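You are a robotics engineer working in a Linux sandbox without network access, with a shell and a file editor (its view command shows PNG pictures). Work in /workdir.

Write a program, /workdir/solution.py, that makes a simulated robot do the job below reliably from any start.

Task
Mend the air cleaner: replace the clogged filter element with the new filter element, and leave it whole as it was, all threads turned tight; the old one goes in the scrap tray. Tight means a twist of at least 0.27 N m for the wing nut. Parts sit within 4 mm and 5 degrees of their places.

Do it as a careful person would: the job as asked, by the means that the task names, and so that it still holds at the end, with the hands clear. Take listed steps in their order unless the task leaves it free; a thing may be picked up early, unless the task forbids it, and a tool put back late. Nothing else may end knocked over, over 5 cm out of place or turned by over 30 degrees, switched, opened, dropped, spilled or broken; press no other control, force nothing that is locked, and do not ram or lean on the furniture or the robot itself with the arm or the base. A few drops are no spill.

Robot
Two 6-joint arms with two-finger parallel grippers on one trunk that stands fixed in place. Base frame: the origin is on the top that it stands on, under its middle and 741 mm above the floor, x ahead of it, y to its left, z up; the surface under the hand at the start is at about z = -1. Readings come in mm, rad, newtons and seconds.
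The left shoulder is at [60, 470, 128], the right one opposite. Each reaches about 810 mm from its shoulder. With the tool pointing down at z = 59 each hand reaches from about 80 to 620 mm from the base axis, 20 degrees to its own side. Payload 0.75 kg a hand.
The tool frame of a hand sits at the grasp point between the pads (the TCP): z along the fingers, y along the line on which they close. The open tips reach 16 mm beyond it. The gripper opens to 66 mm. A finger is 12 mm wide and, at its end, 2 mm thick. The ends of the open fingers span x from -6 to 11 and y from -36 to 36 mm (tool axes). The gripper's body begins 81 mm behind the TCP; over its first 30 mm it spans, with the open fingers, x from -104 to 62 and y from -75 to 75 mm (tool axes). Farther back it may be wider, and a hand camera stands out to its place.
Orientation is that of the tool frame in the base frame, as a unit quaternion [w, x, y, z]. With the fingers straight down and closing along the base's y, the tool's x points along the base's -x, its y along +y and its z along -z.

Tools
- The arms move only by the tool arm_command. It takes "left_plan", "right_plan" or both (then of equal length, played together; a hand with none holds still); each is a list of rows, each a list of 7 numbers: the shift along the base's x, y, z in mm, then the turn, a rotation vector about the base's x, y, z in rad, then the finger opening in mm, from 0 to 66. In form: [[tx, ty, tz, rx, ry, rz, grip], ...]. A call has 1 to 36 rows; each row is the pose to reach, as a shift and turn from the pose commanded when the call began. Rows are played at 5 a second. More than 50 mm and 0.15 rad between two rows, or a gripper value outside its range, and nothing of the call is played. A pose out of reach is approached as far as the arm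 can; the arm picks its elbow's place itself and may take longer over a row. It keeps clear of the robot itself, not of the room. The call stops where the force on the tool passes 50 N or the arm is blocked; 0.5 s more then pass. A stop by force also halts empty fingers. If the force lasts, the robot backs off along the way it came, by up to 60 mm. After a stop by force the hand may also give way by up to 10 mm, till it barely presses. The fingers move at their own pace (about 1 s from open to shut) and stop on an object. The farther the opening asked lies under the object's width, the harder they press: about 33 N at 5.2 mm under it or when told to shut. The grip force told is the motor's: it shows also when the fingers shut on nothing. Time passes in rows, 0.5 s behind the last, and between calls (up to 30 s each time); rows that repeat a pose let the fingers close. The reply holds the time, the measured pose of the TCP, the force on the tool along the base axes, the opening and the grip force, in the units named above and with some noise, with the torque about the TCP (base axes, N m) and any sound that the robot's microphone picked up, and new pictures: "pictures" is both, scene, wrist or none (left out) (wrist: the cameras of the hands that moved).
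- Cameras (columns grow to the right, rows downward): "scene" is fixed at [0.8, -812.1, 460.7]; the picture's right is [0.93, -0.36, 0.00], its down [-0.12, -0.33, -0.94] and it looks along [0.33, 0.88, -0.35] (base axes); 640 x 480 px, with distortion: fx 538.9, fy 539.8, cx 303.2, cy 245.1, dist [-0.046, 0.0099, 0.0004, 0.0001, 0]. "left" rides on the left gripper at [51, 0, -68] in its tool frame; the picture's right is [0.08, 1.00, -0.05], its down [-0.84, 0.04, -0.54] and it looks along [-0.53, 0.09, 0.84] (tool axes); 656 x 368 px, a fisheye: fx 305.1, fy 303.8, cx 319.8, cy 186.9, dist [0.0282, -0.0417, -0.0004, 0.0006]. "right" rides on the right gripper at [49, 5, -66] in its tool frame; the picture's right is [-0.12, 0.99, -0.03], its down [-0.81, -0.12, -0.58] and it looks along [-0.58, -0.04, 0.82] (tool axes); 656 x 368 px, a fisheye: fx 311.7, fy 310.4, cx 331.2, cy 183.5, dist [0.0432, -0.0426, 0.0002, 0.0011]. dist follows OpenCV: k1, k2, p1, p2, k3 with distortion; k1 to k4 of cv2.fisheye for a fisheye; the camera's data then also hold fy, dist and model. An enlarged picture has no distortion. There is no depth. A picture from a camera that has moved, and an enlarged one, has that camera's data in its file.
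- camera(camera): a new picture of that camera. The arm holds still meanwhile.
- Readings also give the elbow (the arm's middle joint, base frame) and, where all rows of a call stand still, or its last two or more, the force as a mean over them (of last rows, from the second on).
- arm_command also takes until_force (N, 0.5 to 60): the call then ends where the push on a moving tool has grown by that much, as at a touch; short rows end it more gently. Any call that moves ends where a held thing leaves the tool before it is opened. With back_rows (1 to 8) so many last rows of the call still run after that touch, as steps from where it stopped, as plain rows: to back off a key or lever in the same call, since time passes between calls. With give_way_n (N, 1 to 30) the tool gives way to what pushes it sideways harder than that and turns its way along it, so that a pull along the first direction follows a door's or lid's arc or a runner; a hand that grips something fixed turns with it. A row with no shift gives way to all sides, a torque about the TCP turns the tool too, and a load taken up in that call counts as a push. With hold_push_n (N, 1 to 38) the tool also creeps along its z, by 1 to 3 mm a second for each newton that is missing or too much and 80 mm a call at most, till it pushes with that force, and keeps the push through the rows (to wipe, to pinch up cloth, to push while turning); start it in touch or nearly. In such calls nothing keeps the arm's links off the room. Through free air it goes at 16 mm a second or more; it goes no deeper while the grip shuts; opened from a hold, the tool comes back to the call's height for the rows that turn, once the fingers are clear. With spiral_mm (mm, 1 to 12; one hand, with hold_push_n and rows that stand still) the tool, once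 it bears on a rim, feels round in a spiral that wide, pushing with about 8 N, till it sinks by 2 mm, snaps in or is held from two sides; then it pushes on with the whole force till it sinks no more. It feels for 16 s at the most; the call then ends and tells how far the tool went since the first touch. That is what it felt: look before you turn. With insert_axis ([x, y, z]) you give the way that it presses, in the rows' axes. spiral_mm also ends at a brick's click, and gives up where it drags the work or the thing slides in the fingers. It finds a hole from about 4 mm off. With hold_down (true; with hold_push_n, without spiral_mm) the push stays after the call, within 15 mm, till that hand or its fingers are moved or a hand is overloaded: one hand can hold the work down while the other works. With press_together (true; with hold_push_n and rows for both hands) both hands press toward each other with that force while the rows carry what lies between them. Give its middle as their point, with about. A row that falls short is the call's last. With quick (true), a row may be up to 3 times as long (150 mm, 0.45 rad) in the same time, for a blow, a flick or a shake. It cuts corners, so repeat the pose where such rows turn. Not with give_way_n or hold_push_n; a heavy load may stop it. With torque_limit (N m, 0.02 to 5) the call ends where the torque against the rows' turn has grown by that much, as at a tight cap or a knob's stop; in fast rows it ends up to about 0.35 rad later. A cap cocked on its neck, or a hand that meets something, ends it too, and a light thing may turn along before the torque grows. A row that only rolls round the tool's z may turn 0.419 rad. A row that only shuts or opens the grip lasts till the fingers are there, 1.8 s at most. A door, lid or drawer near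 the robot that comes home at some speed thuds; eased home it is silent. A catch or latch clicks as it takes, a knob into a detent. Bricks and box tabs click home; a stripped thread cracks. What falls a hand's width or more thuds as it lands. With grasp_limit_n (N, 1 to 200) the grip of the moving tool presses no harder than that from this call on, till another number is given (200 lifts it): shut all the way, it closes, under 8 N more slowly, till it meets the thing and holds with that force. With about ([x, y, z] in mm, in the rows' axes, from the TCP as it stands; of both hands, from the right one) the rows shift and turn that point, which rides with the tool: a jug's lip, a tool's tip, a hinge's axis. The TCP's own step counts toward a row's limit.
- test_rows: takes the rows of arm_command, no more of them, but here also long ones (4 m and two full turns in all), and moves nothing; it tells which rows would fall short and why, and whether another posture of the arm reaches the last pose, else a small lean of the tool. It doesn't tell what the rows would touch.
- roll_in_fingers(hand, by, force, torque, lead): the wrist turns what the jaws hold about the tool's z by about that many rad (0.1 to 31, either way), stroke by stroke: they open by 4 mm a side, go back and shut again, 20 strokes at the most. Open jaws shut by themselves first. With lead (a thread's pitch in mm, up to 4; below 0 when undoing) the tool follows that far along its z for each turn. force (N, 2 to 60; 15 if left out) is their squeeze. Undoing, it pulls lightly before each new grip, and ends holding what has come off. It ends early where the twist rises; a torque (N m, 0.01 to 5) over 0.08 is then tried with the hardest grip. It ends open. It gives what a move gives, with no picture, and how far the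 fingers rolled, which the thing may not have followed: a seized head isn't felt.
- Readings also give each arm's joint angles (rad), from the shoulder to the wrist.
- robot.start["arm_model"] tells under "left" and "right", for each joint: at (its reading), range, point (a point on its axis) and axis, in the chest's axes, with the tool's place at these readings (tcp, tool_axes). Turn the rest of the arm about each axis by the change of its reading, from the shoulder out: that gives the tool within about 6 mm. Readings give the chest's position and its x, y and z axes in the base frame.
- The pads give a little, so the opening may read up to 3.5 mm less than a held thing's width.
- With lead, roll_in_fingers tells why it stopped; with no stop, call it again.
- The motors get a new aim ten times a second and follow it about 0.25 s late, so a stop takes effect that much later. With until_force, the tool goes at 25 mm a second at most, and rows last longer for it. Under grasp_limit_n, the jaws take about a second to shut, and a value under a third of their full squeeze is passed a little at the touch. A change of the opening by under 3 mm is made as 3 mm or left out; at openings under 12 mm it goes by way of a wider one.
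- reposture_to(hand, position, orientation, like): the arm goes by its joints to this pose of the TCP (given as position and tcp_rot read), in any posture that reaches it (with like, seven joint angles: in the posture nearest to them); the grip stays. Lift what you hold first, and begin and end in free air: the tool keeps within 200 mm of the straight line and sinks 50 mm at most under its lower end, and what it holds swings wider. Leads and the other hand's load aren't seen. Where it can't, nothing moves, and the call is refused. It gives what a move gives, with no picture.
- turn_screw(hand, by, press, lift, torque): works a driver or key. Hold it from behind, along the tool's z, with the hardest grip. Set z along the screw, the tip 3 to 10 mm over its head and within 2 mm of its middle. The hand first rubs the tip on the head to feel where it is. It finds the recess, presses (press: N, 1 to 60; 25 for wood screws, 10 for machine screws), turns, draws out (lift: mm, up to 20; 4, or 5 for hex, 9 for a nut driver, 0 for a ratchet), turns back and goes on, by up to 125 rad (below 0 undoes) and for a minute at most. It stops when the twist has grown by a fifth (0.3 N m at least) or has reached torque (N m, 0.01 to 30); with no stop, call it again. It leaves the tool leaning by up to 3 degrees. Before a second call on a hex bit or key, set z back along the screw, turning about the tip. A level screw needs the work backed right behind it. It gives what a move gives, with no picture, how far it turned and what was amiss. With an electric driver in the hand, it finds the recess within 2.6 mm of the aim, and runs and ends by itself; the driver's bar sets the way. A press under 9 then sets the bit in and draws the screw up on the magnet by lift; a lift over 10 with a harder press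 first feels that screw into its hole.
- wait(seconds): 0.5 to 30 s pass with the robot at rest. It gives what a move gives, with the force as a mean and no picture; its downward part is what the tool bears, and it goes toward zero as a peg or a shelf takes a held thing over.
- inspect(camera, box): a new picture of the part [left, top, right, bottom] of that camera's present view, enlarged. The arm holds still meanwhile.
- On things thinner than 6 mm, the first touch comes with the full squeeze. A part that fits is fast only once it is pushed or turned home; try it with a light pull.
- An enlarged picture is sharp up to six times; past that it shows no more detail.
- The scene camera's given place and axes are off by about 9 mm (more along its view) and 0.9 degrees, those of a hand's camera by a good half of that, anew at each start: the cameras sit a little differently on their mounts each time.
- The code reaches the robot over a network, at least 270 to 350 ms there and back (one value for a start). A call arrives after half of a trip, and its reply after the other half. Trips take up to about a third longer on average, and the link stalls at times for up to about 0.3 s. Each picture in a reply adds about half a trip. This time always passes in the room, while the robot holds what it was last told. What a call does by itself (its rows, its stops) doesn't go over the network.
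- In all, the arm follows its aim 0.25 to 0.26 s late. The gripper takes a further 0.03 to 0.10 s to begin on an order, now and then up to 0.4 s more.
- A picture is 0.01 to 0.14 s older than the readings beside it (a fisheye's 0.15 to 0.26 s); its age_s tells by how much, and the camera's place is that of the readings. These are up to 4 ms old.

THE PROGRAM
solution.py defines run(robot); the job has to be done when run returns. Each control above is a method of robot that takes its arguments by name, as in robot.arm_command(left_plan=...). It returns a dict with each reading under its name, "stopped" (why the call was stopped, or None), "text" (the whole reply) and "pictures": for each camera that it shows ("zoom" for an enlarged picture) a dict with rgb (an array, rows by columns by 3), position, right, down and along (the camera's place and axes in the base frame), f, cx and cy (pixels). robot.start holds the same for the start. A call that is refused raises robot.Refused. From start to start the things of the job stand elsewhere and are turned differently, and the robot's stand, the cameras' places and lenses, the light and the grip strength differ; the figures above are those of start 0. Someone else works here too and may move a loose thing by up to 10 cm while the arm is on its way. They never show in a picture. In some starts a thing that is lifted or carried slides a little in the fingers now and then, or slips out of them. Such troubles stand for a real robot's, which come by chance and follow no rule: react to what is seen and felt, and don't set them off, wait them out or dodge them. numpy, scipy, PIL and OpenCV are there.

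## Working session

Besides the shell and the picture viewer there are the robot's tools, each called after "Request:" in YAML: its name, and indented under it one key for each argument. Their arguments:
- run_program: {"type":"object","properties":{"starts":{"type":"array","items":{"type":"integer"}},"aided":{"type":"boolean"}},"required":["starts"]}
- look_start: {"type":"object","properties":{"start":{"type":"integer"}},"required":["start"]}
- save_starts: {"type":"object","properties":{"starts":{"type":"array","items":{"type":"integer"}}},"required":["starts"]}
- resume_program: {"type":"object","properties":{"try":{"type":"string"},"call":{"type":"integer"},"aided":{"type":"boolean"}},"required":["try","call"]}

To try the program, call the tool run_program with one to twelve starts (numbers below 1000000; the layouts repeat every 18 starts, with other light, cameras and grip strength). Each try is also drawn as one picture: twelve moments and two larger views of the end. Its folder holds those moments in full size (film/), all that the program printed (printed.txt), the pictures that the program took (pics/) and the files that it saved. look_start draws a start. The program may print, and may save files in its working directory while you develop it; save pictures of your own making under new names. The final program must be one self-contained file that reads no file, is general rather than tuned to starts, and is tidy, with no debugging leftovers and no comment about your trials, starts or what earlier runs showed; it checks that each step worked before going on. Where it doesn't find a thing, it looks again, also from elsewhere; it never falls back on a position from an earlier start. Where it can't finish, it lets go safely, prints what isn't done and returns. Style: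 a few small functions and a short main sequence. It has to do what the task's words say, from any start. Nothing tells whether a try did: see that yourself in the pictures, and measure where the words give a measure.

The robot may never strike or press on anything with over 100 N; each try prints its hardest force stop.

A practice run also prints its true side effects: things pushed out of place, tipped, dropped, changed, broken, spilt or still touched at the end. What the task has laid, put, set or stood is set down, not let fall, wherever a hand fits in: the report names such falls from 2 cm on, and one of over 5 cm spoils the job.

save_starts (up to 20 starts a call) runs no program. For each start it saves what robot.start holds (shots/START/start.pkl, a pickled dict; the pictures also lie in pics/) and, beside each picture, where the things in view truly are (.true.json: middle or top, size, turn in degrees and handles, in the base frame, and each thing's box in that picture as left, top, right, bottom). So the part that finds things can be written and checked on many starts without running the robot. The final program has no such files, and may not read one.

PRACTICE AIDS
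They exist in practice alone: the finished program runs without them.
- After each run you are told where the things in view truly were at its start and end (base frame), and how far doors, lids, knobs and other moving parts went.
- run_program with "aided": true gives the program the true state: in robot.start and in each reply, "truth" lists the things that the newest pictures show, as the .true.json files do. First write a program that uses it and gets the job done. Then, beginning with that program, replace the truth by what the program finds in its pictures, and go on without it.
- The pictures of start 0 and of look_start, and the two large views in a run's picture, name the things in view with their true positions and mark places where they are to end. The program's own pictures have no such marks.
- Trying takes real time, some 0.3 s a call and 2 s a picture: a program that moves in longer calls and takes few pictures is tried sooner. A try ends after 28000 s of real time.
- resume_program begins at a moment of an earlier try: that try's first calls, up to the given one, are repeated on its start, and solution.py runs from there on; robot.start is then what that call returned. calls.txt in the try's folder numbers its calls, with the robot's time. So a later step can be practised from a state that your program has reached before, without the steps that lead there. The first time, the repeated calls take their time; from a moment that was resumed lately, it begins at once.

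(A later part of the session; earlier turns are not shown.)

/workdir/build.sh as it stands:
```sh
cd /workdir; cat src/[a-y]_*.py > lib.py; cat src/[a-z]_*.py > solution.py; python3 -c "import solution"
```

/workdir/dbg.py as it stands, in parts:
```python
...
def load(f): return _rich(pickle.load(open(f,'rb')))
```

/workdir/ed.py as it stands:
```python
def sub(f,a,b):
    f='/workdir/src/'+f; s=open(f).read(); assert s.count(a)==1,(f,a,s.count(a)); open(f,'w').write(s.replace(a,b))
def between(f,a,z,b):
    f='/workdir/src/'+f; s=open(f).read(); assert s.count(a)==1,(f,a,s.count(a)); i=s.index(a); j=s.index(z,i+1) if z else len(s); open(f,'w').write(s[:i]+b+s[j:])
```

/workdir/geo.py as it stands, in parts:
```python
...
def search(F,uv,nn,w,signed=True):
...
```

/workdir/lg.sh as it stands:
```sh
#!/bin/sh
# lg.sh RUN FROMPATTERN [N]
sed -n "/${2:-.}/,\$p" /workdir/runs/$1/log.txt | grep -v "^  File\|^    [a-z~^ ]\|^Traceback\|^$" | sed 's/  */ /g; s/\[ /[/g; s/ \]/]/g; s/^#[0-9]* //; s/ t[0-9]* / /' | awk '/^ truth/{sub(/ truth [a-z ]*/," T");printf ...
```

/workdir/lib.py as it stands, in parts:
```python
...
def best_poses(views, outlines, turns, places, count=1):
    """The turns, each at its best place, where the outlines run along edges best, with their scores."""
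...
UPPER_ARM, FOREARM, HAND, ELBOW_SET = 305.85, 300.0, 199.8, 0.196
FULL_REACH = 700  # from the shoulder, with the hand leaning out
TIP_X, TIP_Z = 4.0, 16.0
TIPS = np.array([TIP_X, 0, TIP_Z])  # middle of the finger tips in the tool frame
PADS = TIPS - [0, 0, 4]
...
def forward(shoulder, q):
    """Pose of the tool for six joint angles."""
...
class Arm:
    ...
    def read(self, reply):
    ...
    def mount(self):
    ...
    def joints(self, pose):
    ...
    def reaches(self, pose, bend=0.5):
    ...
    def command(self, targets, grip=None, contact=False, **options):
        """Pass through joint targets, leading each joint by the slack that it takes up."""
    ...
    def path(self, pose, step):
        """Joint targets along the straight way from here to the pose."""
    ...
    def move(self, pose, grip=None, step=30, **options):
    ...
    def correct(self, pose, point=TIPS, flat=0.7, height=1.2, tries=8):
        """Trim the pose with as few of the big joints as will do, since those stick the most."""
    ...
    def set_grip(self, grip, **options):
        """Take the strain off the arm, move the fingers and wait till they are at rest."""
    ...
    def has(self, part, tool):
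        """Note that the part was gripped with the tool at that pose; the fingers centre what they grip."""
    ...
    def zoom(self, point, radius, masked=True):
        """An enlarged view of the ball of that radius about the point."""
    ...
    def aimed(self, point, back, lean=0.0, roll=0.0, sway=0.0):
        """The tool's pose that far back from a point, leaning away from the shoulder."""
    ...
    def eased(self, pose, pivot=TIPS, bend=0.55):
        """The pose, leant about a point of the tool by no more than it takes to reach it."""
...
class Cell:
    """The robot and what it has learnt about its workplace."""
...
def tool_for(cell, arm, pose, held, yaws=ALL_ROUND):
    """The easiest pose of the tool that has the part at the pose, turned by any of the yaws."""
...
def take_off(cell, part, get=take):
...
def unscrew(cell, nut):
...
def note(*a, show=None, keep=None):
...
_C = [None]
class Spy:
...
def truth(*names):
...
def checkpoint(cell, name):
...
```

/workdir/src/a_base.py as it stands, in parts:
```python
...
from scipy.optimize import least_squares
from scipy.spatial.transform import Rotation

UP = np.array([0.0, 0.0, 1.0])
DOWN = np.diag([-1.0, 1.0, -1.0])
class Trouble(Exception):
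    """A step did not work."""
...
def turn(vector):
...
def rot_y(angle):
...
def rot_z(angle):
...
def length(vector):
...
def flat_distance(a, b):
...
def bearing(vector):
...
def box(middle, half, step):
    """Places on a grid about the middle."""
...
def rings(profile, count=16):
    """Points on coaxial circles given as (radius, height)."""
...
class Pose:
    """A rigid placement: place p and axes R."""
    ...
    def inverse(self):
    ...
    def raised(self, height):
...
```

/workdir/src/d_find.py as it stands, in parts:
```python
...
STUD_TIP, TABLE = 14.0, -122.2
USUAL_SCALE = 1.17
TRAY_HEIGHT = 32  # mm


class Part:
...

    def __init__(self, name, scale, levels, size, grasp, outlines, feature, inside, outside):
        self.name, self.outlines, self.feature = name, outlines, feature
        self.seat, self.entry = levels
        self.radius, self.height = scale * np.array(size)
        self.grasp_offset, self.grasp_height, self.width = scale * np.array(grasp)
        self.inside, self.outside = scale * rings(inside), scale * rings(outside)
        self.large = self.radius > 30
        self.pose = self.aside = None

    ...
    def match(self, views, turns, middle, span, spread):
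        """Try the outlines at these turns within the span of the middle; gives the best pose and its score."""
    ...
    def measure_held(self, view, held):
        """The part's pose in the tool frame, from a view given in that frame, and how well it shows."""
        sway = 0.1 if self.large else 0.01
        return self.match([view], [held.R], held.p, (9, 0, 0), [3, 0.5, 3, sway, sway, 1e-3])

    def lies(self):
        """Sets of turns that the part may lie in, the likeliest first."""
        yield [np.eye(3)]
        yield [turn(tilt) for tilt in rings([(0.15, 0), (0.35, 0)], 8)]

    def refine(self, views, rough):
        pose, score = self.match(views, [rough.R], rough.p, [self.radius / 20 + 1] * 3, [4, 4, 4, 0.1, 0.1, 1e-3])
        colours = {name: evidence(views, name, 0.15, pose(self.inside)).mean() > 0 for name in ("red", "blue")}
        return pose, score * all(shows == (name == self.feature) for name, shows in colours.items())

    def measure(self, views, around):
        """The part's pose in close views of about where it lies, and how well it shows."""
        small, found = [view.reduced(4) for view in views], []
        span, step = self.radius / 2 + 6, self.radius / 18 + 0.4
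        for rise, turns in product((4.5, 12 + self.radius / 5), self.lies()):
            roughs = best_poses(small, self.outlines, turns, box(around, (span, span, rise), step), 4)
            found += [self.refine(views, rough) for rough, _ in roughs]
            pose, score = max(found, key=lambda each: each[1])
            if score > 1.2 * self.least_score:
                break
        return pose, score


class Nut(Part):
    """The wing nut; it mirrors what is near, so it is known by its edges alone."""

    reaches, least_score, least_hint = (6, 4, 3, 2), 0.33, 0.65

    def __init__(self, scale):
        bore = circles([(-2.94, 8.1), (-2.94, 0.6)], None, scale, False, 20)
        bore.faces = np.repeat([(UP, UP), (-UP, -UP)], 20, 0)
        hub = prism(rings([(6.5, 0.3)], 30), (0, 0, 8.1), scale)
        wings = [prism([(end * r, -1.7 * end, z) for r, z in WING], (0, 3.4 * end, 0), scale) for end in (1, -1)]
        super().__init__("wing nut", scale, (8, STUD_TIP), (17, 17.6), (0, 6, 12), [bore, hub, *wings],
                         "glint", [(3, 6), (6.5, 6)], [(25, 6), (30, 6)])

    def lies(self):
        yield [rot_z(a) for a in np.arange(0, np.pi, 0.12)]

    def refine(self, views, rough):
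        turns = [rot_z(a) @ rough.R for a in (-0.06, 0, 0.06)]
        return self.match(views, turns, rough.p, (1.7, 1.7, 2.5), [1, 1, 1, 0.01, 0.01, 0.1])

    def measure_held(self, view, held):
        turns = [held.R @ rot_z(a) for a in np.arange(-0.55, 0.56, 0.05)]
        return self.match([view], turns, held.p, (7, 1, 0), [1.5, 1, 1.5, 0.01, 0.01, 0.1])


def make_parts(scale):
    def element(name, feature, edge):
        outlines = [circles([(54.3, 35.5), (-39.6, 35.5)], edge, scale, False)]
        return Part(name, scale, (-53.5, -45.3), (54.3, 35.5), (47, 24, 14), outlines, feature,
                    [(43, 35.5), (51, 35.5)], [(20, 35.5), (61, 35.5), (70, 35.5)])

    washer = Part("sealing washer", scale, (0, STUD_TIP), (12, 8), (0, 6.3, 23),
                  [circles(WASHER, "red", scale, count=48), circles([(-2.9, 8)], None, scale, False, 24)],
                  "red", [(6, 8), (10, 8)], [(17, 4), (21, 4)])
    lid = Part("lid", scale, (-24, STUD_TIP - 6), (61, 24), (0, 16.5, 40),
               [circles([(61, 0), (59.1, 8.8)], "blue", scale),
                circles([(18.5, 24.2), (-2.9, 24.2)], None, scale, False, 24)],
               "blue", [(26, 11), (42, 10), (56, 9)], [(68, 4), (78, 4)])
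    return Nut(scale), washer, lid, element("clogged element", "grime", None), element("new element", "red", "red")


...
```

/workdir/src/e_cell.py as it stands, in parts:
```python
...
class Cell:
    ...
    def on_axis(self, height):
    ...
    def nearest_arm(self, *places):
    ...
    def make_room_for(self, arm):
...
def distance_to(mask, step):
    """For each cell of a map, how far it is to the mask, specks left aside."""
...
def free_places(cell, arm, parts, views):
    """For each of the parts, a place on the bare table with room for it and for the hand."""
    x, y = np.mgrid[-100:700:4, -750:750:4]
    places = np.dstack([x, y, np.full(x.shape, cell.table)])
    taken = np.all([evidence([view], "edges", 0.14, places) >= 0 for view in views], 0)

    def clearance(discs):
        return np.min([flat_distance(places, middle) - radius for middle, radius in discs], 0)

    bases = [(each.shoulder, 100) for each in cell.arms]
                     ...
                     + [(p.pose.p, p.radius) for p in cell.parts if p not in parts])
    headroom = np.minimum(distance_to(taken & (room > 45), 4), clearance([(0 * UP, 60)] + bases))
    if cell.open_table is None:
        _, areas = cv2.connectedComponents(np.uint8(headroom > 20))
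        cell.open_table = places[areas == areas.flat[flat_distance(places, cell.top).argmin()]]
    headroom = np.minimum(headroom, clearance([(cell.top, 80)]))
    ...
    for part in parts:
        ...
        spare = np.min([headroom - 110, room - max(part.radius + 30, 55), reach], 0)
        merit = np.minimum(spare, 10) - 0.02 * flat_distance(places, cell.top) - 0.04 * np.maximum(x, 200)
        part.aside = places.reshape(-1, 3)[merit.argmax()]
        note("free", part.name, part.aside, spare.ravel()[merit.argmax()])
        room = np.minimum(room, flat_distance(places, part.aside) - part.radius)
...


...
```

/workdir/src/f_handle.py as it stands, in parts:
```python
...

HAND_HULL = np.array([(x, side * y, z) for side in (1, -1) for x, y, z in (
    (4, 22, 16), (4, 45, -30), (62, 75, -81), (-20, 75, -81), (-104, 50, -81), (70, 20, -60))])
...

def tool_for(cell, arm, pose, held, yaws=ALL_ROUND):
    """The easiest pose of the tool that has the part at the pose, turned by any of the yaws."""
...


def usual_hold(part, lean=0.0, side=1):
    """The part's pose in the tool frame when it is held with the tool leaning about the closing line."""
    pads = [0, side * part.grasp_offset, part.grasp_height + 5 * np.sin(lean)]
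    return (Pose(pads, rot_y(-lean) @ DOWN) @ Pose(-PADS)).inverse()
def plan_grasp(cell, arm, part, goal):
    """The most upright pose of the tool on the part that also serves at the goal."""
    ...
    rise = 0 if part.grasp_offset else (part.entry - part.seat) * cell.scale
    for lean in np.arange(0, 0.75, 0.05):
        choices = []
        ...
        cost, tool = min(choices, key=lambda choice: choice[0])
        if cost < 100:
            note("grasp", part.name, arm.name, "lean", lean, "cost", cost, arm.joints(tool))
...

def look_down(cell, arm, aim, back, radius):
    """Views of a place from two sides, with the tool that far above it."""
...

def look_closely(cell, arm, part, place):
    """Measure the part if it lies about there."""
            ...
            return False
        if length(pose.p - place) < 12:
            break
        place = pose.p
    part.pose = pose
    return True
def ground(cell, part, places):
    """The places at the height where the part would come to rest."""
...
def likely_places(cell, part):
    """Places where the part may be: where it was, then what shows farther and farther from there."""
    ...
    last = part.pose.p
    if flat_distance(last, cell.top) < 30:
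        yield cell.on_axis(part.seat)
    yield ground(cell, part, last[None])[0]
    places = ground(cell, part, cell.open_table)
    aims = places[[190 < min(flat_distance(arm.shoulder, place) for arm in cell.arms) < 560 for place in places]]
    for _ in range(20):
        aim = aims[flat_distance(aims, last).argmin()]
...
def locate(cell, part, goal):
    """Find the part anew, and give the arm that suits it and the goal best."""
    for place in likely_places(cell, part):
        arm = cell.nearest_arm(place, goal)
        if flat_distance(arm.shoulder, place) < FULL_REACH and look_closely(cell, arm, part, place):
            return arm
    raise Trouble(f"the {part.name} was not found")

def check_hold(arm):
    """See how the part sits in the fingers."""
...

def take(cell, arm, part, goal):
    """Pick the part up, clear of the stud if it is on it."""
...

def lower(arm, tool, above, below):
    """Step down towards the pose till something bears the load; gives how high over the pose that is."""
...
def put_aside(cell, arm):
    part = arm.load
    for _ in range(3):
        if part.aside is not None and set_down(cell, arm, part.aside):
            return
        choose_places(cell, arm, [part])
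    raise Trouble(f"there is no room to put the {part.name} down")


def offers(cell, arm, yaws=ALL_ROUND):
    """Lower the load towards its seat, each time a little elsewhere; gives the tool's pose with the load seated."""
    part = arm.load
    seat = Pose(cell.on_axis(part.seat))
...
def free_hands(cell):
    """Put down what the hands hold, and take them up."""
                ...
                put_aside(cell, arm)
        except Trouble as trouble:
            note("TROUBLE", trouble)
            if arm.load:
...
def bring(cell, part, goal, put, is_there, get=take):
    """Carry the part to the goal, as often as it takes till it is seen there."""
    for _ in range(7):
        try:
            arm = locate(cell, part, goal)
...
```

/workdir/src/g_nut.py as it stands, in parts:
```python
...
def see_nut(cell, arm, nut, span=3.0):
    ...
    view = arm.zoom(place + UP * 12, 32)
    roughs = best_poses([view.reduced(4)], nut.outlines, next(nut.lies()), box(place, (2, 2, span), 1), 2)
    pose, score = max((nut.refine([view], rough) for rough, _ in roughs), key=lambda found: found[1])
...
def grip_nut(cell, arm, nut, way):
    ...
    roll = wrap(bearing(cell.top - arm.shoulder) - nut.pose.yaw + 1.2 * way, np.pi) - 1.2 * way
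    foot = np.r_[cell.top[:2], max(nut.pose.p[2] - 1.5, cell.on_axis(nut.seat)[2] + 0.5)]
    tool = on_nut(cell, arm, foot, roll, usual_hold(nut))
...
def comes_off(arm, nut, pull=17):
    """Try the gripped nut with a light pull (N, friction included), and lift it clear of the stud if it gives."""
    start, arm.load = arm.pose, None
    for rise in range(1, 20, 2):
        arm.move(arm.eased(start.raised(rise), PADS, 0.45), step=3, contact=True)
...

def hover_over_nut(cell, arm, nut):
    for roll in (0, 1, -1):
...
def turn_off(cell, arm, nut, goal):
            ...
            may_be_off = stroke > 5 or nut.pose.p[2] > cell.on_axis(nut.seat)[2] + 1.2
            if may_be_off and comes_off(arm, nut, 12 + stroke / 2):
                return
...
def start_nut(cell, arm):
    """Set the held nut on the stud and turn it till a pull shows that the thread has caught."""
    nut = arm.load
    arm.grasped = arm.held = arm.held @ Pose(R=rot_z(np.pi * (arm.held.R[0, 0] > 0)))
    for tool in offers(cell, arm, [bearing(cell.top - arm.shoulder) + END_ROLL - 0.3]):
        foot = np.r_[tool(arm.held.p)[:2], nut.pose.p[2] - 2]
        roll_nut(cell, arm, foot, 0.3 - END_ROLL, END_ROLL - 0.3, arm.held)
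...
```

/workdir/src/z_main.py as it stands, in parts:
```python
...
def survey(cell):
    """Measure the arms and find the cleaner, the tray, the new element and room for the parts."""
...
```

```bash
cd /workdir && cat > pulls.py <<'E'
import glob,re,sys
for d in sorted(sum((glob.glob('runs/'+a) for a in sys.argv[1:]),[])):
    out=[];z=0;n=0
    for l in open(d+'/log.txt'):
        if 'CHECKPOINT unscrew' in l: break
        m=re.search(r't\d+ nut \S+ \[(.*)\]',l)
        if m: z=float(m[1].split()[2])
        if ' gripped ' in l: g=l.split()[4]; n+=1
        if ' pull ' in l: w=l.split(); out.append(f'z{z:.1f}:{w[4]}/{float(w[5]):.1f}/{float(w[6]):.0f}')
    print(d[14:],n,g,' '.join(out[-5:]))
E
python3 pulls.py '021_*' '022_*'
```

```text
1 1 12.2 z-0.7:10/3.4/-20
10 10 13.6 z2.8:7/2.2/-27 z3.5:4/0.1/-22 z5.6:10/0.5/-25 z4.9:4/0.1/-22 z5.6:4/4.6/-7
11 12 13.3 z1.4:16/-0.1/-15 z2.8:10/2.4/-29 z4.9:7/2.7/-28 z3.5:10/1.7/-27 z4.2:10/3.9/-28
12 11 12.0 z2.8:4/0.4/-20 z2.8:4/0.7/-21 z3.5:4/0.7/-21 z4.2:4/1.2/-20 z4.2:7/5.4/-7
14 0 12.0 
15 12 13.2 z3.5:4/0.1/-21 z4.2:4/0.1/-20 z4.2:7/0.3/-23 z5.6:7/2.8/-24 z5.6:4/4.9/-1
17 10 13.9 z6.3:4/0.1/-26 z6.3:4/0.2/-25 z7.0:4/0.2/-29 z6.3:4/0.1/-29 z7.0:4/3.8/-7
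2 9 14.4 z1.4:7/0.2/-26 z1.4:7/0.2/-28 z2.8:10/0.2/-28 z2.8:10/0.3/-27 z3.5:7/7.2/-8
4 6 13.9 z-0.7:4/0.2/-22 z1.4:4/0.2/-25 z3.5:4/0.1/-20 z2.8:13/3.5/-15 z1.4:10/3.8/-19
6 10 11.9 z1.4:10/0.3/-30 z2.1:7/0.2/-25 z2.8:7/0.2/-23 z3.5:7/0.2/-19 z3.5:4/4.4/-6
8 13 12.8 z1.4:10/0.1/-24 z2.1:7/0.2/-27 z2.8:10/0.4/-27 z4.2:7/0.3/-19 z4.9:4/3.4/-7
9 10 14.0 z1.4:7/0.3/-25 z0.7:10/0.3/-24 z3.5:10/0.3/-31 z3.5:7/0.2/-28 z4.2:7/5.6/-8
18 10 11.9 z2.2:5/0.1/-20 z3.6:9/0.6/-19 z2.0:3/0.1/-23 z3.6:5/0.7/-21 z4.0:3/3.5/-4
19 12 12.2 z3.0:7/1.7/-14 z3.5:5/0.2/-14 z3.9:3/3.8/-23 z4.8:9/3.2/-23 z5.0:9/3.7/-23
21 7 13.3 z0.4:11/3.4/-22
22 11 14.1 z3.0:1/0.1/-18 z4.3:3/-0.0/-16 z4.4:3/0.1/-24 z4.9:3/0.1/-20 z5.4:7/3.3/-6
23 8 13.2 z1.4:9/0.3/-27 z2.5:3/0.2/-23 z3.0:7/0.2/-25 z3.6:9/0.4/-18 z3.0:3/3.4/-9
25 12 13.9 z4.6:9/1.4/-20 z4.8:9/3.2/-27 z4.9:9/0.5/-24 z5.8:11/2.4/-13 z6.3:5/4.6/-8
27 11 14.2 z1.9:5/1.4/-18 z3.5:13/18.2/-8 z3.6:9/5.9/-7 z4.0:7/1.6/-13 z4.4:5/3.6/-8
28 10 13.4 z3.7:1/0.1/-24 z4.1:1/0.2/-23 z4.6:3/0.1/-23 z5.4:1/0.1/-16 z5.8:5/6.2/-7
29 14 13.5 z4.4:1/-0.0/-17 z5.3:1/0.1/-19 z5.1:1/0.1/-23 z6.0:7/0.2/-26 z6.2:1/6.8/-7
31 10 13.7 z1.9:3/1.2/-24 z2.0:3/0.0/-17 z2.9:11/3.9/-25 z2.9:5/4.8/-7
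32 11 13.9 z2.6:9/0.3/-16 z3.6:7/0.3/-26 z4.3:3/0.2/-25 z4.2:1/-0.1/-23 z5.1:3/4.7/-4
34 11 13.8 z2.1:1/0.1/-16 z3.0:1/0.2/-22 z2.3:5/0.4/-21 z3.1:5/-0.0/-19 z3.9:3/3.0/-5
```

```bash
cd /workdir && cat > depth.py <<'E'
import glob,re,sys
for d in sorted(sum((glob.glob('runs/'+a) for a in sys.argv[2:]),[])):
    out=[]
    L=open(d+'/log.txt').read().split('\n')
    for i,l in enumerate(L):
        if 'measured '+sys.argv[1] in l and 'truth' in L[i+1]:
            v=re.findall(r'\[(.*?)\]',l); z=float(v[0].split()[2]); sc=float(l.split(sys.argv[1])[1].split()[0])
            f=float(re.findall(r'\[(.*?)\]',L[i+1])[1].split(',')[0])
            if sc>0.4: out.append(f'{f:.0f}:{z-f:+.1f}')
        if ' cleaner [' in l:
            top=float(re.findall(r'\[(.*?)\]',l)[0].split()[2]); s=float(l.split('size')[1].split()[0])*1.029/124
            out.append(f'table {top-122.2*s:.1f} |')
    print(d[14:],' '.join(out[:8]))
E
python3 depth.py 'sealing washer' '022_*'; python3 depth.py 'wing nut' '022_*'; ./lg.sh 022_start31 . 2000 | grep -B7 "c455 TROUBLE" | cut -c1-170
```

```text
18 table -0.5 | 128:+3.5 -1:+2.6 -1:+2.5 128:+3.5
19 table -2.5 |
21 table -1.2 |
22 table -5.2 | 146:+2.1 -5:+0.3 -5:+0.2 146:+2.3
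23 table -5.7 | 133:+3.4 -6:+0.5 -6:+0.9 133:+3.7
25 table -2.3 | 149:+1.4 0:-0.6 0:-0.7 149:+0.8
27 table -0.9 | 148:+2.2 0:-2.2 0:-2.6 0:-2.3 0:-2.7 0:-2.5 0:-2.2
28 table -3.1 | 143:+1.2 -2:+0.4 -2:-0.3 143:+1.5
29 table -10.7 | 135:+1.8 -9:-2.8 -9:-3.3 135:+0.9
31 table -8.4 | 137:+3.4 -9:+0.9 -9:+1.5
32 table -1.9 | 144:+4.9 -5:+2.3 -5:+2.5 144:+5.4
34 table -3.1 | 146:+0.9 -3:-0.5 -3:-0.4 146:+0.4
18 table -0.5 | 137:+2.9 -1:+0.2 -1:+0.3 140:+3.4
19 table -2.5 | 138:+2.1 141:+1.1
21 table -1.2 | 147:+2.3
22 table -5.2 | 156:+2.0 -5:-0.8 -5:+0.1 161:+1.9
23 table -5.7 | 143:+2.9 -6:+1.6 -6:+0.5 146:+3.0
25 table -2.3 | 159:+0.8 164:+0.8 0:+0.4 0:+0.7 164:+1.8
27 table -0.9 | 158:+1.9 162:+2.2 0:-1.1
28 table -3.1 | 154:+0.5 -2:+1.0 -2:+0.2 158:+0.1
29 table -10.7 | 145:-0.4 -9:-3.0 -9:-3.4 151:+0.2
31 table -8.4 | 147:+2.9 -9:+1.1
32 table -1.9 | 154:+4.5 -5:+2.2 -5:+3.8 159:+4.4
34 table -3.1 | 155:+0.8 -3:-0.4 -3:+0.1 160:+0.5
c436 measured lid 0.75 [274.37 -45.31 111.45] [-0.71 -0.23 0.21] 0.66 T[270.0, -45.0, 123.0] yaw -93.0 tilt 0 [109.0, 137.0]
CHECKPOINT fit_on_lid call 436
c441 measured sealing washer 0.75 [265.27 -468.79 -7.45] [0.34 0.91 0.99] 3.02 T[261.0, -470.0, -5.0] yaw -160.0 tilt 0 [-9.0, 0.0]
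c441 grasp sealing washer right lean 0.0 cost 0.08 [-0.02 -0.2 2.61 0.02 0.71 0.04]
c443 hover sealing washer 0.72 [-0. -0.64 -0.61] T[261.0, -470.0, -5.0] yaw -160.0 tilt 0 [-9.0, 0.0]
c452 held sealing washer 0.6 26.3 [2.73 0.07 21.85] [-0.88 0.07 1.61 -0.02 -0.03 -0.] T[262.0, -470.0, 22.0] yaw -159.0 tilt 0 [17.0, 27.0]
 ! c455 stopped in row 12 (right hand): the held thing left the tool; the commanded pose is now the measured one
c455 TROUBLE the sealing washer slipped out of the fingers T[284.0, -214.0, 5.0] yaw 67.0 tilt 90 [-10.0, 20.0]
```

```bash
cd /workdir && cp -r src src_v22 && cat > e1.py <<'E'
from ed import *
sub('a_base.py','from scipy.spatial.transform','from scipy.spatial import KDTree\nfrom scipy.spatial.transform')
# ---- parts
sub('d_find.py','''    def __init__(self, name, scale, levels, size, grasp, outlines, feature, inside, outside):
''','''    def __init__(self, name, scale, levels, size, grasp, outlines, feature, inside, outside, on_side=(0, 0)):
''')
sub('d_find.py','''        self.large = self.radius > 30
''','''        self.side_lift, self.waist = scale * np.array(on_side)  # its axis' height, and where along it it is widest
        self.large = self.radius > 30
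''')
sub('d_find.py','''held.p, (9, 0, 0), [3''','''held.p, (9, 0, 3), [3''')
between('d_find.py','''        """Sets of turns that''','    def refine(self, views, rough):\n        pose','''        """Sets of turns that the part may lie in, each with the lift of its origin, the likeliest first."""
        yield 0, [np.eye(3)]
        yield 0, [turn(tilt) for tilt in rings([(0.15, 0), (0.35, 0)], 8)]
        if self.side_lift:
            yield self.side_lift, [rot_z(a) @ ON_SIDE for a in np.arange(0, np.pi, 0.15)]

''')
sub('d_find.py','TRAY_HEIGHT = 32  # mm\n','TRAY_HEIGHT = 32  # mm\nON_SIDE = turn([np.pi / 2, 0, 0])\n')
sub('d_find.py','[self.radius / 20 + 1] * 3, [4, 4, 4, 0.1, 0.1, 1e-3])','[self.radius / 20 + 1] * 3, [4, 4, 4, 0.1, 0.1, 0.05])')
sub('d_find.py','''        for rise, turns in product((4.5, 12 + self.radius / 5), self.lies()):
            roughs = best_poses(small, self.outlines, turns, box(around, (span, span, rise), step), 4)
''','''        for rise, (lift, turns) in product((4.5, 12 + self.radius / 5), self.lies()):
            roughs = best_poses(small, self.outlines, turns, box(around + UP * lift, (span, span, rise), step), 4)
''')
sub('d_find.py','(6, 4, 3, 2), 0.33, 0.65','(6, 4, 3, 2), 0.33, 0.5')
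sub('d_find.py','(0, 6, 12), [bore','(0, 5.1, 12), [bore')
sub('d_find.py','''[(25, 6), (30, 6)])''','''[(25, 6), (30, 6)], (6.3, 13.5))''')
sub('d_find.py','''        yield [rot_z(a) for a in np.arange(0, np.pi, 0.12)]
''','''        yield 0, self.yaws
        yield self.side_lift, [rot_z(a) @ ON_SIDE for a in np.arange(0, 2 * np.pi, 0.15)]
''')
sub('d_find.py','''0.33, 0.5
''','''0.33, 0.5
    yaws = [rot_z(a) for a in np.arange(0, np.pi, 0.12)]
''')
sub('g_nut.py','next(nut.lies())','nut.yaws')
sub('d_find.py','(0, 6.3, 23)','(0, 5.2, 23)')
sub('d_find.py','[(17, 4), (21, 4)])','[(17, 4), (21, 4)], (12, 4))')
# ---- cell
sub('e_cell.py','''get at
''','''get at
        self.clutter = KDTree([[0, 0]])  # where things that are no part of the job stand
''')
sub('e_cell.py','''    headroom = np.minimum(distance_to(taken & (room > 45), 4), clearance([(0 * UP, 60)] + bases))
    if cell.open_table is None:
''','''    from_clutter = distance_to(taken & (room > 45), 4)
    headroom = np.minimum(from_clutter, clearance([(0 * UP, 60)] + bases))
    if cell.open_table is None:
        cell.clutter = KDTree(places[from_clutter == 0][:, :2])
''')
sub('e_cell.py','''0.04 * np.maximum(x, 200)
''','''0.04 * np.maximum(x, 200)
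        merit += 0.06 * np.minimum(flat_distance(places, arm.shoulder), 290)
''')
# ---- handling
between('f_handle.py','HAND_HULL = ','def tool_for','''HAND_HULL = np.array([(x, y, z) for z, half, xs in ((16, 26, [4]), (-30, 50, [-20, 19]), (-58, 72, [-30, 24]),
                                                    (-55, 20, [70]), (-81, 75, np.linspace(-104, 62, 6)))
                      for x in xs for y in np.linspace(-half, half, 5)])
ALL_ROUND = np.arange(0, 2 * np.pi, np.pi / 18)
IMPOSSIBLE = 100  # the cost of a pose that is out of reach or blocked


def obstacles(cell):
    """What stands on the table, as upright cylinders (middle of the top, radius)."""
    loose = [(part.pose.p + UP * part.height, part.radius) for part in cell.parts
             if part.pose and part.pose.p[2] < cell.table + 15]
    robot = [(UP * 400, 55)] + [(arm.shoulder, 100) for arm in cell.arms]
    return [(cell.top, 62 * cell.scale), (cell.tray, 100)] + robot + loose


def crowding(cell, points, work):
    """The cost of having these points near to the things beside the place of work."""
    near = (1 - cell.clutter.query(points[:, :2])[0] / 25).clip(0) * (points[:, 2] < 290)
    cost = min(near.sum(), 12)
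    for top, radius in obstacles(cell):
        if flat_distance(work, top) > radius or work[2] < top[2] - 75:
            gap = np.maximum(flat_distance(points, top) - radius, points[:, 2] - top[2]).min()
            cost += max(0, 25 - gap) / 4 + IMPOSSIBLE * (gap < 3 and top[2] > 100)
    return cost


def travel(cell, arm, pose, grip=None):
    """Go to the pose, crossing the table higher than all that stands on it."""
    cell.make_room_for(arm)
    hang = TIP_Z + (arm.load.height + 0.2 * arm.load.radius if arm.load else 10)
    height = cell.on_axis(STUD_TIP)[2] + hang + 15
    way = [end.raised(height - end.p[2]) for end in (arm.pose, pose) if end.p[2] < height - 5]
    swept = np.vstack([forward(arm.shoulder, q + arm.offsets)(HAND_HULL) for q in arm.path(pose, 22)])
    direct = flat_distance(arm.pose.p, pose.p) < 25 and crowding(cell, swept, pose(TIPS)) < IMPOSSIBLE
    for goal in [pose] if direct else way + [pose]:
        if not arm.move(arm.eased(goal), grip if flat_distance(goal.p, pose.p) < 1 else None, step=22):
            raise Trouble(f"the {arm.name} arm was stopped on its way")


def strain(cell, arm, tool):
    """How awkward a pose of the tool is."""
    q = arm.joints(tool)
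    stretch = length(tool.p - HAND * tool.R[:, 2] - arm.shoulder)
    cost = 0.3 * q[5] ** 2 + q[3] ** 2 + max(0, stretch - 540) / 15 + IMPOSSIBLE * (not arm.reaches(tool, 0.6))
    return cost + crowding(cell, tool(HAND_HULL), tool(TIPS))


''')
sub('f_handle.py','for lean in np.arange(0, 0.75, 0.05):','for lean in [*np.arange(0, 0.75, 0.05), *np.arange(-0.1, -0.6, -0.1)]:')
sub('f_handle.py','5 * np.sin(lean)]','5 * abs(np.sin(lean))]')
sub('f_handle.py','if cost < 100:','if cost < IMPOSSIBLE:')
between('f_handle.py','def look_down','def look_closely','''def viewpoint(cell, arm, aim, back, roll):
    """The cost and the pose of a look at the aim from that far, or from as far as the hand needs."""
    choices = []
    for far in range(back, max(back + 1, 240), 25):
        tool = arm.eased(arm.aimed(aim, far, 0, roll), UP * far, 0.7)
        sight = np.linspace(tool(arm.mount.p), aim, 5)[1:4]
        cost = crowding(cell, tool(HAND_HULL), aim) + crowding(cell, sight, aim) / 10
        choices.append((cost + far / 15 + 0.3 * roll ** 2, tool))
    return min(choices, key=lambda choice: choice[0])


def look_down(cell, arm, aim, back, radius):
    """Views of a place from two sides."""
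    costs, tools = zip(*(viewpoint(cell, arm, aim, back, roll) for roll in np.linspace(-2.4, 2.4, 7)))
    first = np.add(costs[:-2], costs[2:]).argmin()
    if first != 2 or tools[first].p[2] > aim[2] + back + 5: note("  viewpoint", first, np.array(costs), tools[first].p[2] - aim[2], tools[first + 2].p[2] - aim[2])
    views = []
    for tool in sorted((tools[first], tools[first + 2]), key=lambda tool: abs(arm.joints(tool)[5] - arm.q[5])):
        travel(cell, arm, tool, 66)
        views.append(arm.zoom(aim, radius))
    return views


''')
sub('f_handle.py','''        if length(pose.p - place) < 12:
            break
        place = pose.p
''','''        place, before = pose.p - UP * part.side_lift * (pose.tilt > 1), place
        if length(place - before) < 12:
            break
''')
sub('f_handle.py','''    if flat_distance(last, cell.top) < 30:
        yield cell.on_axis(part.seat)
    yield ground(cell, part, last[None])[0]
''','''    if last[2] > cell.table + 50:
        yield cell.on_axis(part.seat)
    yield ground(cell, part, last[None])[0]
''')
sub('f_handle.py','''    aims = places[[190 < min(flat_distance(arm.shoulder, place) for arm in cell.arms) < 560 for place in places]]
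''','''    reach = np.min([flat_distance(places, arm.shoulder) for arm in cell.arms], 0)
    aims = places[(reach > 190) & (reach < 560) & (cell.clutter.query(places[:, :2])[0] > 60)]
''')
between('f_handle.py','def take(cell','def lower','''def close_on(cell, arm, part, tool, width):
    """Come down on the part, if it still lies there, and grip it where it has that width."""
    travel(cell, arm, tool.raised(32), 66)
    view = arm.zoom(part.pose(UP * part.height * 0.7), 1.2 * part.radius + 14)
    pose, score = part.match([view], [part.pose.R], part.pose.p, (3, 3, 0), [2, 2, 1, 0.01, 0.01, 0.01])
    note("hover " + part.name, score, pose.p - part.pose.p, show=(view, part.outlines, pose)); truth(part.name.split()[0])
    if score < part.least_score:
        raise Trouble(f"the {part.name} is no longer where it was")
    arm.set_grip(width + 22)
    if not arm.move(tool, step=5):
        raise Trouble(f"the hand met something on its way to the {part.name}")
    arm.correct(tool, flat=1.2, height=1.5 if part.large else 1.0)
    if not 0.7 * width < arm.set_grip(0, grasp_limit_n=200) < 1.2 * width + 3:
        raise Trouble(f"the fingers missed the {part.name}")
    arm.has(part, arm.pose)


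def take(cell, arm, part, goal):
    """Pick the part up, clear of the stud if it is on it."""
    tool = plan_grasp(cell, arm, part, goal)
    close_on(cell, arm, part, tool, part.width)
    on_stud = flat_distance(part.pose.p, cell.top) < 45
    rise = cell.on_axis(STUD_TIP)[2] - part.pose.p[2] + 12 if on_stud else 25
    arm.command([arm.joints(arm.eased(tool.raised(z), arm.held.p)) for z in np.arange(3, rise + 4, 4)], contact=True)
    check_hold(arm)


''')
sub('f_handle.py','def offers(','''def stand_up(cell, arm, part):
    """Right a part that lies on its side: take it with the hand leaning one way, and set it down leaning the other."""
    pads = part.pose(UP * part.waist)
    level = Pose([*pads[:2], max(pads[2], cell.table + 7)], rot_z(bearing(part.pose.R[:, 2])))
    grasps = [(lean, level @ Pose(R=rot_y(lean) @ DOWN @ rot_z(roll)) @ Pose(-PADS))
              for lean in (0.55, 0, -0.3, -0.55) for roll in (0, np.pi)]
    lean, tool = min(grasps, key=lambda grasp: strain(cell, arm, grasp[1]) - 40 * grasp[0])
    note("stand up", lean, strain(cell, arm, tool), arm.joints(tool))
    if strain(cell, arm, tool) > IMPOSSIBLE:
        raise Trouble(f"the {part.name} is out of reach")
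    close_on(cell, arm, part, tool, 1.95 * part.radius)
    swing = 1.2 if lean > 0 else 0
    arm.grasped = arm.held = tool.inverse() @ level @ Pose(R=rot_y(swing)) @ Pose(-UP * 0.8 * part.radius)
    put_aside(cell, arm)


def offers(''')
between('f_handle.py','''    for _ in range(7):
''','''        except Trouble as trouble:
            note("TROUBLE", trouble); truth''','''    for _ in range(9):
        arm = locate(cell, part, goal)
        try:
            if part.pose.tilt > 1:
                stand_up(cell, arm, part)
            elif is_there(arm):
                return
            else:
                get(cell, arm, part, goal)
                put(cell, arm)
''')
between('f_handle.py','''    for place in likely_places(cell, part):
''','''    raise Trouble(f"the {part.name} was not found")''','''    for _ in range(3):
        try:
            for place in likely_places(cell, part):
                arm = cell.nearest_arm(place, goal)
                if flat_distance(arm.shoulder, place) < FULL_REACH and look_closely(cell, arm, part, place):
                    return arm
        except Trouble as trouble:
            note("TROUBLE", trouble)
            free_hands(cell)
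''')
# ---- nut
between('g_nut.py','''    for rise in range(1, 20, 2):''','def hover_over_nut','''    for rise in range(1, 40, 2):
        whole = arm.move(arm.eased(start.raised(rise), PADS, 0.45), step=3, contact=True)
        risen, gripped = arm.pose.p[2] - start.p[2], arm.opening > 0.7 * nut.width
        if not whole or not gripped or arm.support < -pull:
            break
        if risen > 14:
            note("pull", rise, risen, arm.support, arm.opening)
            arm.has(nut, start)
            return True
    note("pull", rise, risen, arm.support, arm.opening)
    if gripped and risen > 2:
        arm.move(start, step=3, contact=True)
    return False


''')
sub('g_nut.py','max(nut.pose.p[2] - 1.5, cell.on_axis(nut.seat)[2] + 0.5)','max(nut.pose.p[2] - 1.5, cell.on_axis(nut.seat)[2] + 1)')
sub('g_nut.py','comes_off(arm, nut, 12 + stroke / 2)','comes_off(arm, nut, 11 + stroke / 2)')
sub('g_nut.py','''    nut = arm.load
''','''    nut = arm.load
    if arm.held.tilt < np.pi - 0.17:
        return put_aside(cell, arm)
''')
E
python3 e1.py && ./build.sh; cat t6.py; grep -h CHECKPOINT runs/022_start18/log.txt | tr '\n' ' '
```

```text
from dbg import *
import sys,lib
lib.note=lambda *a,**k:None
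rng=np.random.default_rng(0)
idx=dict(wing=0,sealing=1,lid=2,clogged=3,new=4)
for name in sys.argv[2:]:
    fs=sorted(glob.glob(f'runs/{sys.argv[1]}/dbg/*measured_{name}*.pkl')); seen={}; out=[]
    for f in fs:
        r=f.split('/')[1]; seen[r]=seen.get(r,0)+1
        if seen[r]>3: continue
        d=load(f); D=d['data']; part=make_parts(d['cell']['scale'])[idx[name]]
        views=[D['view'],D['keep']]; old=D['poses'][0]
        t=time.time(); pose,score=part.measure(views,old.p+rng.uniform(-1,1,3)*[part.radius/2+4,part.radius/2+4,2]); t=time.time()-t
        h=next(best_places(views,box(pose.p,(20,20,0),4),part.feature,part.inside,part.outside))
        out.append((score,length(pose.p-old.p),t,h[1]))
        if score<1.25*part.least_score or length(pose.p-old.p)>1.5 or h[1]<part.least_hint+0.1: print(' ',f[5:-4],round(score,2),pose.p-old.p,round(np.degrees(pose.tilt),1),round(t,1),'hint',round(h[1],2))
    print(name,len(out),np.median(out,0),flush=True)
CHECKPOINT cal call 67 CHECKPOINT unscrew_win call 204 CHECKPOINT take_off_sea call 242 CHECKPOINT take_off_lid call 279 CHECKPOINT scrap_clo call 331 CHECKPOINT fit_on_new call 373 CHECKPOINT fit_on_lid call 423 CHECKPOINT fit_on_sea call 467 CHECKPOINT screw_on_win call 511 CHECKPOINT tighten_win call 675 bash: ./build.sh: Permission denied
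```

```bash
cd /workdir && chmod +x build.sh && cp src/z_main.py main_full.py && python3 - <<'E'
from ed import *
between('z_main.py','@guarded',None,'''@guarded
def run(robot):
    cell = _C[0] = Cell(Spy(robot))
    nut, washer, lid, old, new = survey(cell)
    unscrew(cell, nut); checkpoint(cell, "unscrew")
    take_off(cell, washer); checkpoint(cell, "washer")
    for i in range(4):
        for part in (nut, washer):
            arm = locate(cell, part, lid.aside)
            take(cell, arm, part, lid.aside)
            tool = tool_for(cell, arm, Pose(lid.aside), arm.held)
            travel(cell, arm, (tool @ Pose(R=rot_z(i - 1.5) @ rot_y(0.5 - 0.3 * i))).raised(110))
            arm.load = None
            arm.set_grip(66); note("DROP", part.name); truth(part.name.split()[0])
            take_off(cell, part); checkpoint(cell, f"drop{i}{part.name[0]}")
''')
E
./build.sh && cp src/z_main.py main_drop.py
```

```text
(no output)
```

Request:
run_program:
  starts: [19,21,31,27]
  aided: true

```text
start 19: the program ran to its end; ended at 1058 s after 439 calls; force stops 0; side effects: ac nut was dropped, not set down; picture: runs/023_start19/film.png
truly, at the start (base frame, mm): new filter element middle [400.0, -213.0, 18.0], turned 64.0 degrees; air cleaner lid middle [371.0, -53.0, 117.0], turned -89.0 degrees; sealing washer middle [371.0, -53.0, 134.0], turned -89.0 degrees; wing nut middle [371.0, -53.0, 148.0], turned -89.0 degrees; clogged filter element middle [371.0, -53.0, 91.0], turned -89.0 degrees; scrap top [343.0, 283.0, 2.0], turned -88.0 degrees; scrap tray middle [343.0, 283.0, 13.0], turned -88.0 degrees; air cleaner leaflet middle [641.0, -190.0, 141.0], turned -91.0 degrees
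truly, at the end (base frame, mm): new filter element middle [400.0, -213.0, 18.0], turned 64.0 degrees; air cleaner lid middle [370.0, -53.0, 117.0], turned -89.0 degrees; sealing washer middle [291.0, -197.0, 2.0], turned -35.0 degrees; wing nut middle [171.0, -142.0, 8.0], turned 98.0 degrees; clogged filter element middle [371.0, -53.0, 91.0], turned -89.0 degrees; scrap top [343.0, 283.0, 2.0], turned -88.0 degrees; air cleaner leaflet middle [641.0, -190.0, 141.0], turned -91.0 degrees; scrap tray middle [343.0, 283.0, 13.0], turned -88.0 degrees
FAILED Trouble('the sealing washer is no longer where it was')

start 21: the program ran to its end; ended at 922 s after 386 calls; force stops 0; side effects: none; picture: runs/023_start21/film.png
truly, at the start (base frame, mm): new filter element middle [259.0, -286.0, 19.0], turned 173.0 degrees; air cleaner lid middle [382.0, 19.0, 125.0], turned -84.0 degrees; sealing washer middle [382.0, 19.0, 143.0], turned -84.0 degrees; wing nut middle [382.0, 19.0, 157.0], turned -84.0 degrees; clogged filter element middle [382.0, 19.0, 97.0], turned -84.0 degrees; scrap top [322.0, 361.0, 2.0], turned -77.0 degrees; scrap tray middle [322.0, 361.0, 13.0], turned -77.0 degrees
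truly, at the end (base frame, mm): new filter element middle [259.0, -286.0, 19.0], turned 173.0 degrees; air cleaner lid middle [382.0, 19.0, 125.0], turned -84.0 degrees; sealing washer middle [114.0, 189.0, 3.0], turned -121.0 degrees; wing nut middle [107.0, 62.0, 5.0], turned 6.0 degrees; clogged filter element middle [382.0, 19.0, 97.0], turned -84.0 degrees; scrap top [322.0, 361.0, 2.0], turned -77.0 degrees; scrap tray middle [322.0, 361.0, 13.0], turned -77.0 degrees
FAILED Trouble('the wing nut could not be brought to its place')

start 31: the program ran to its end; ended at 2481 s after 865 calls; force stops 0; side effects: none; picture: runs/023_start31/film.png
truly, at the start (base frame, mm): new filter element middle [291.0, 293.0, 13.0], turned -26.0 degrees; air cleaner lid middle [271.0, -45.0, 123.0], turned -101.0 degrees; sealing washer middle [271.0, -45.0, 142.0], turned -101.0 degrees; wing nut middle [271.0, -45.0, 158.0], turned -101.0 degrees; clogged filter element middle [271.0, -45.0, 94.0], turned -101.0 degrees; scrap top [155.0, -241.0, -6.0], turned -94.0 degrees; scrap tray middle [155.0, -241.0, 6.0], turned -94.0 degrees; air cleaner leaflet middle [500.0, -346.0, 129.0], turned -100.0 degrees
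truly, at the end (base frame, mm): new filter element middle [291.0, 293.0, 13.0], turned -26.0 degrees; air cleaner lid middle [271.0, -45.0, 123.0], turned -101.0 degrees; sealing washer middle [323.0, -644.0, -5.0], turned -1.0 degrees; wing nut middle [250.0, -674.0, 1.0], turned 67.0 degrees; clogged filter element middle [271.0, -45.0, 94.0], turned -101.0 degrees; scrap top [155.0, -241.0, -6.0], turned -94.0 degrees; air cleaner leaflet middle [500.0, -346.0, 129.0], turned -100.0 degrees; scrap tray middle [155.0, -241.0, 6.0], turned -94.0 degrees

start 27: the program ran to its end; ended at 3141 s after 852 calls; force stops 0; side effects: none; picture: runs/023_start27/film.png
truly, at the start (base frame, mm): new filter element middle [359.0, -443.0, 22.0], turned -131.0 degrees; air cleaner lid middle [359.0, 12.0, 134.0], turned -78.0 degrees; sealing washer middle [359.0, 12.0, 153.0], turned -78.0 degrees; wing nut middle [359.0, 12.0, 169.0], turned -78.0 degrees; clogged filter element middle [359.0, 12.0, 105.0], turned -78.0 degrees; scrap top [274.0, 328.0, 4.0], turned -81.0 degrees; scrap tray middle [274.0, 328.0, 16.0], turned -81.0 degrees; air cleaner leaflet middle [674.0, -129.0, 128.0], turned -96.0 degrees
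truly, at the end (base frame, mm): new filter element middle [359.0, -443.0, 22.0], turned -131.0 degrees; air cleaner lid middle [360.0, 13.0, 134.0], turned -77.0 degrees; sealing washer middle [471.0, 236.0, 4.0], turned -63.0 degrees; wing nut middle [81.0, 84.0, 10.0], turned 7.0 degrees; clogged filter element middle [359.0, 13.0, 105.0], turned -77.0 degrees; scrap top [274.0, 328.0, 4.0], turned -81.0 degrees; scrap tray middle [274.0, 328.0, 16.0], turned -81.0 degrees; air cleaner leaflet middle [674.0, -129.0, 128.0], turned -96.0 degrees
FAILED Trouble('the wing nut was not found')
```

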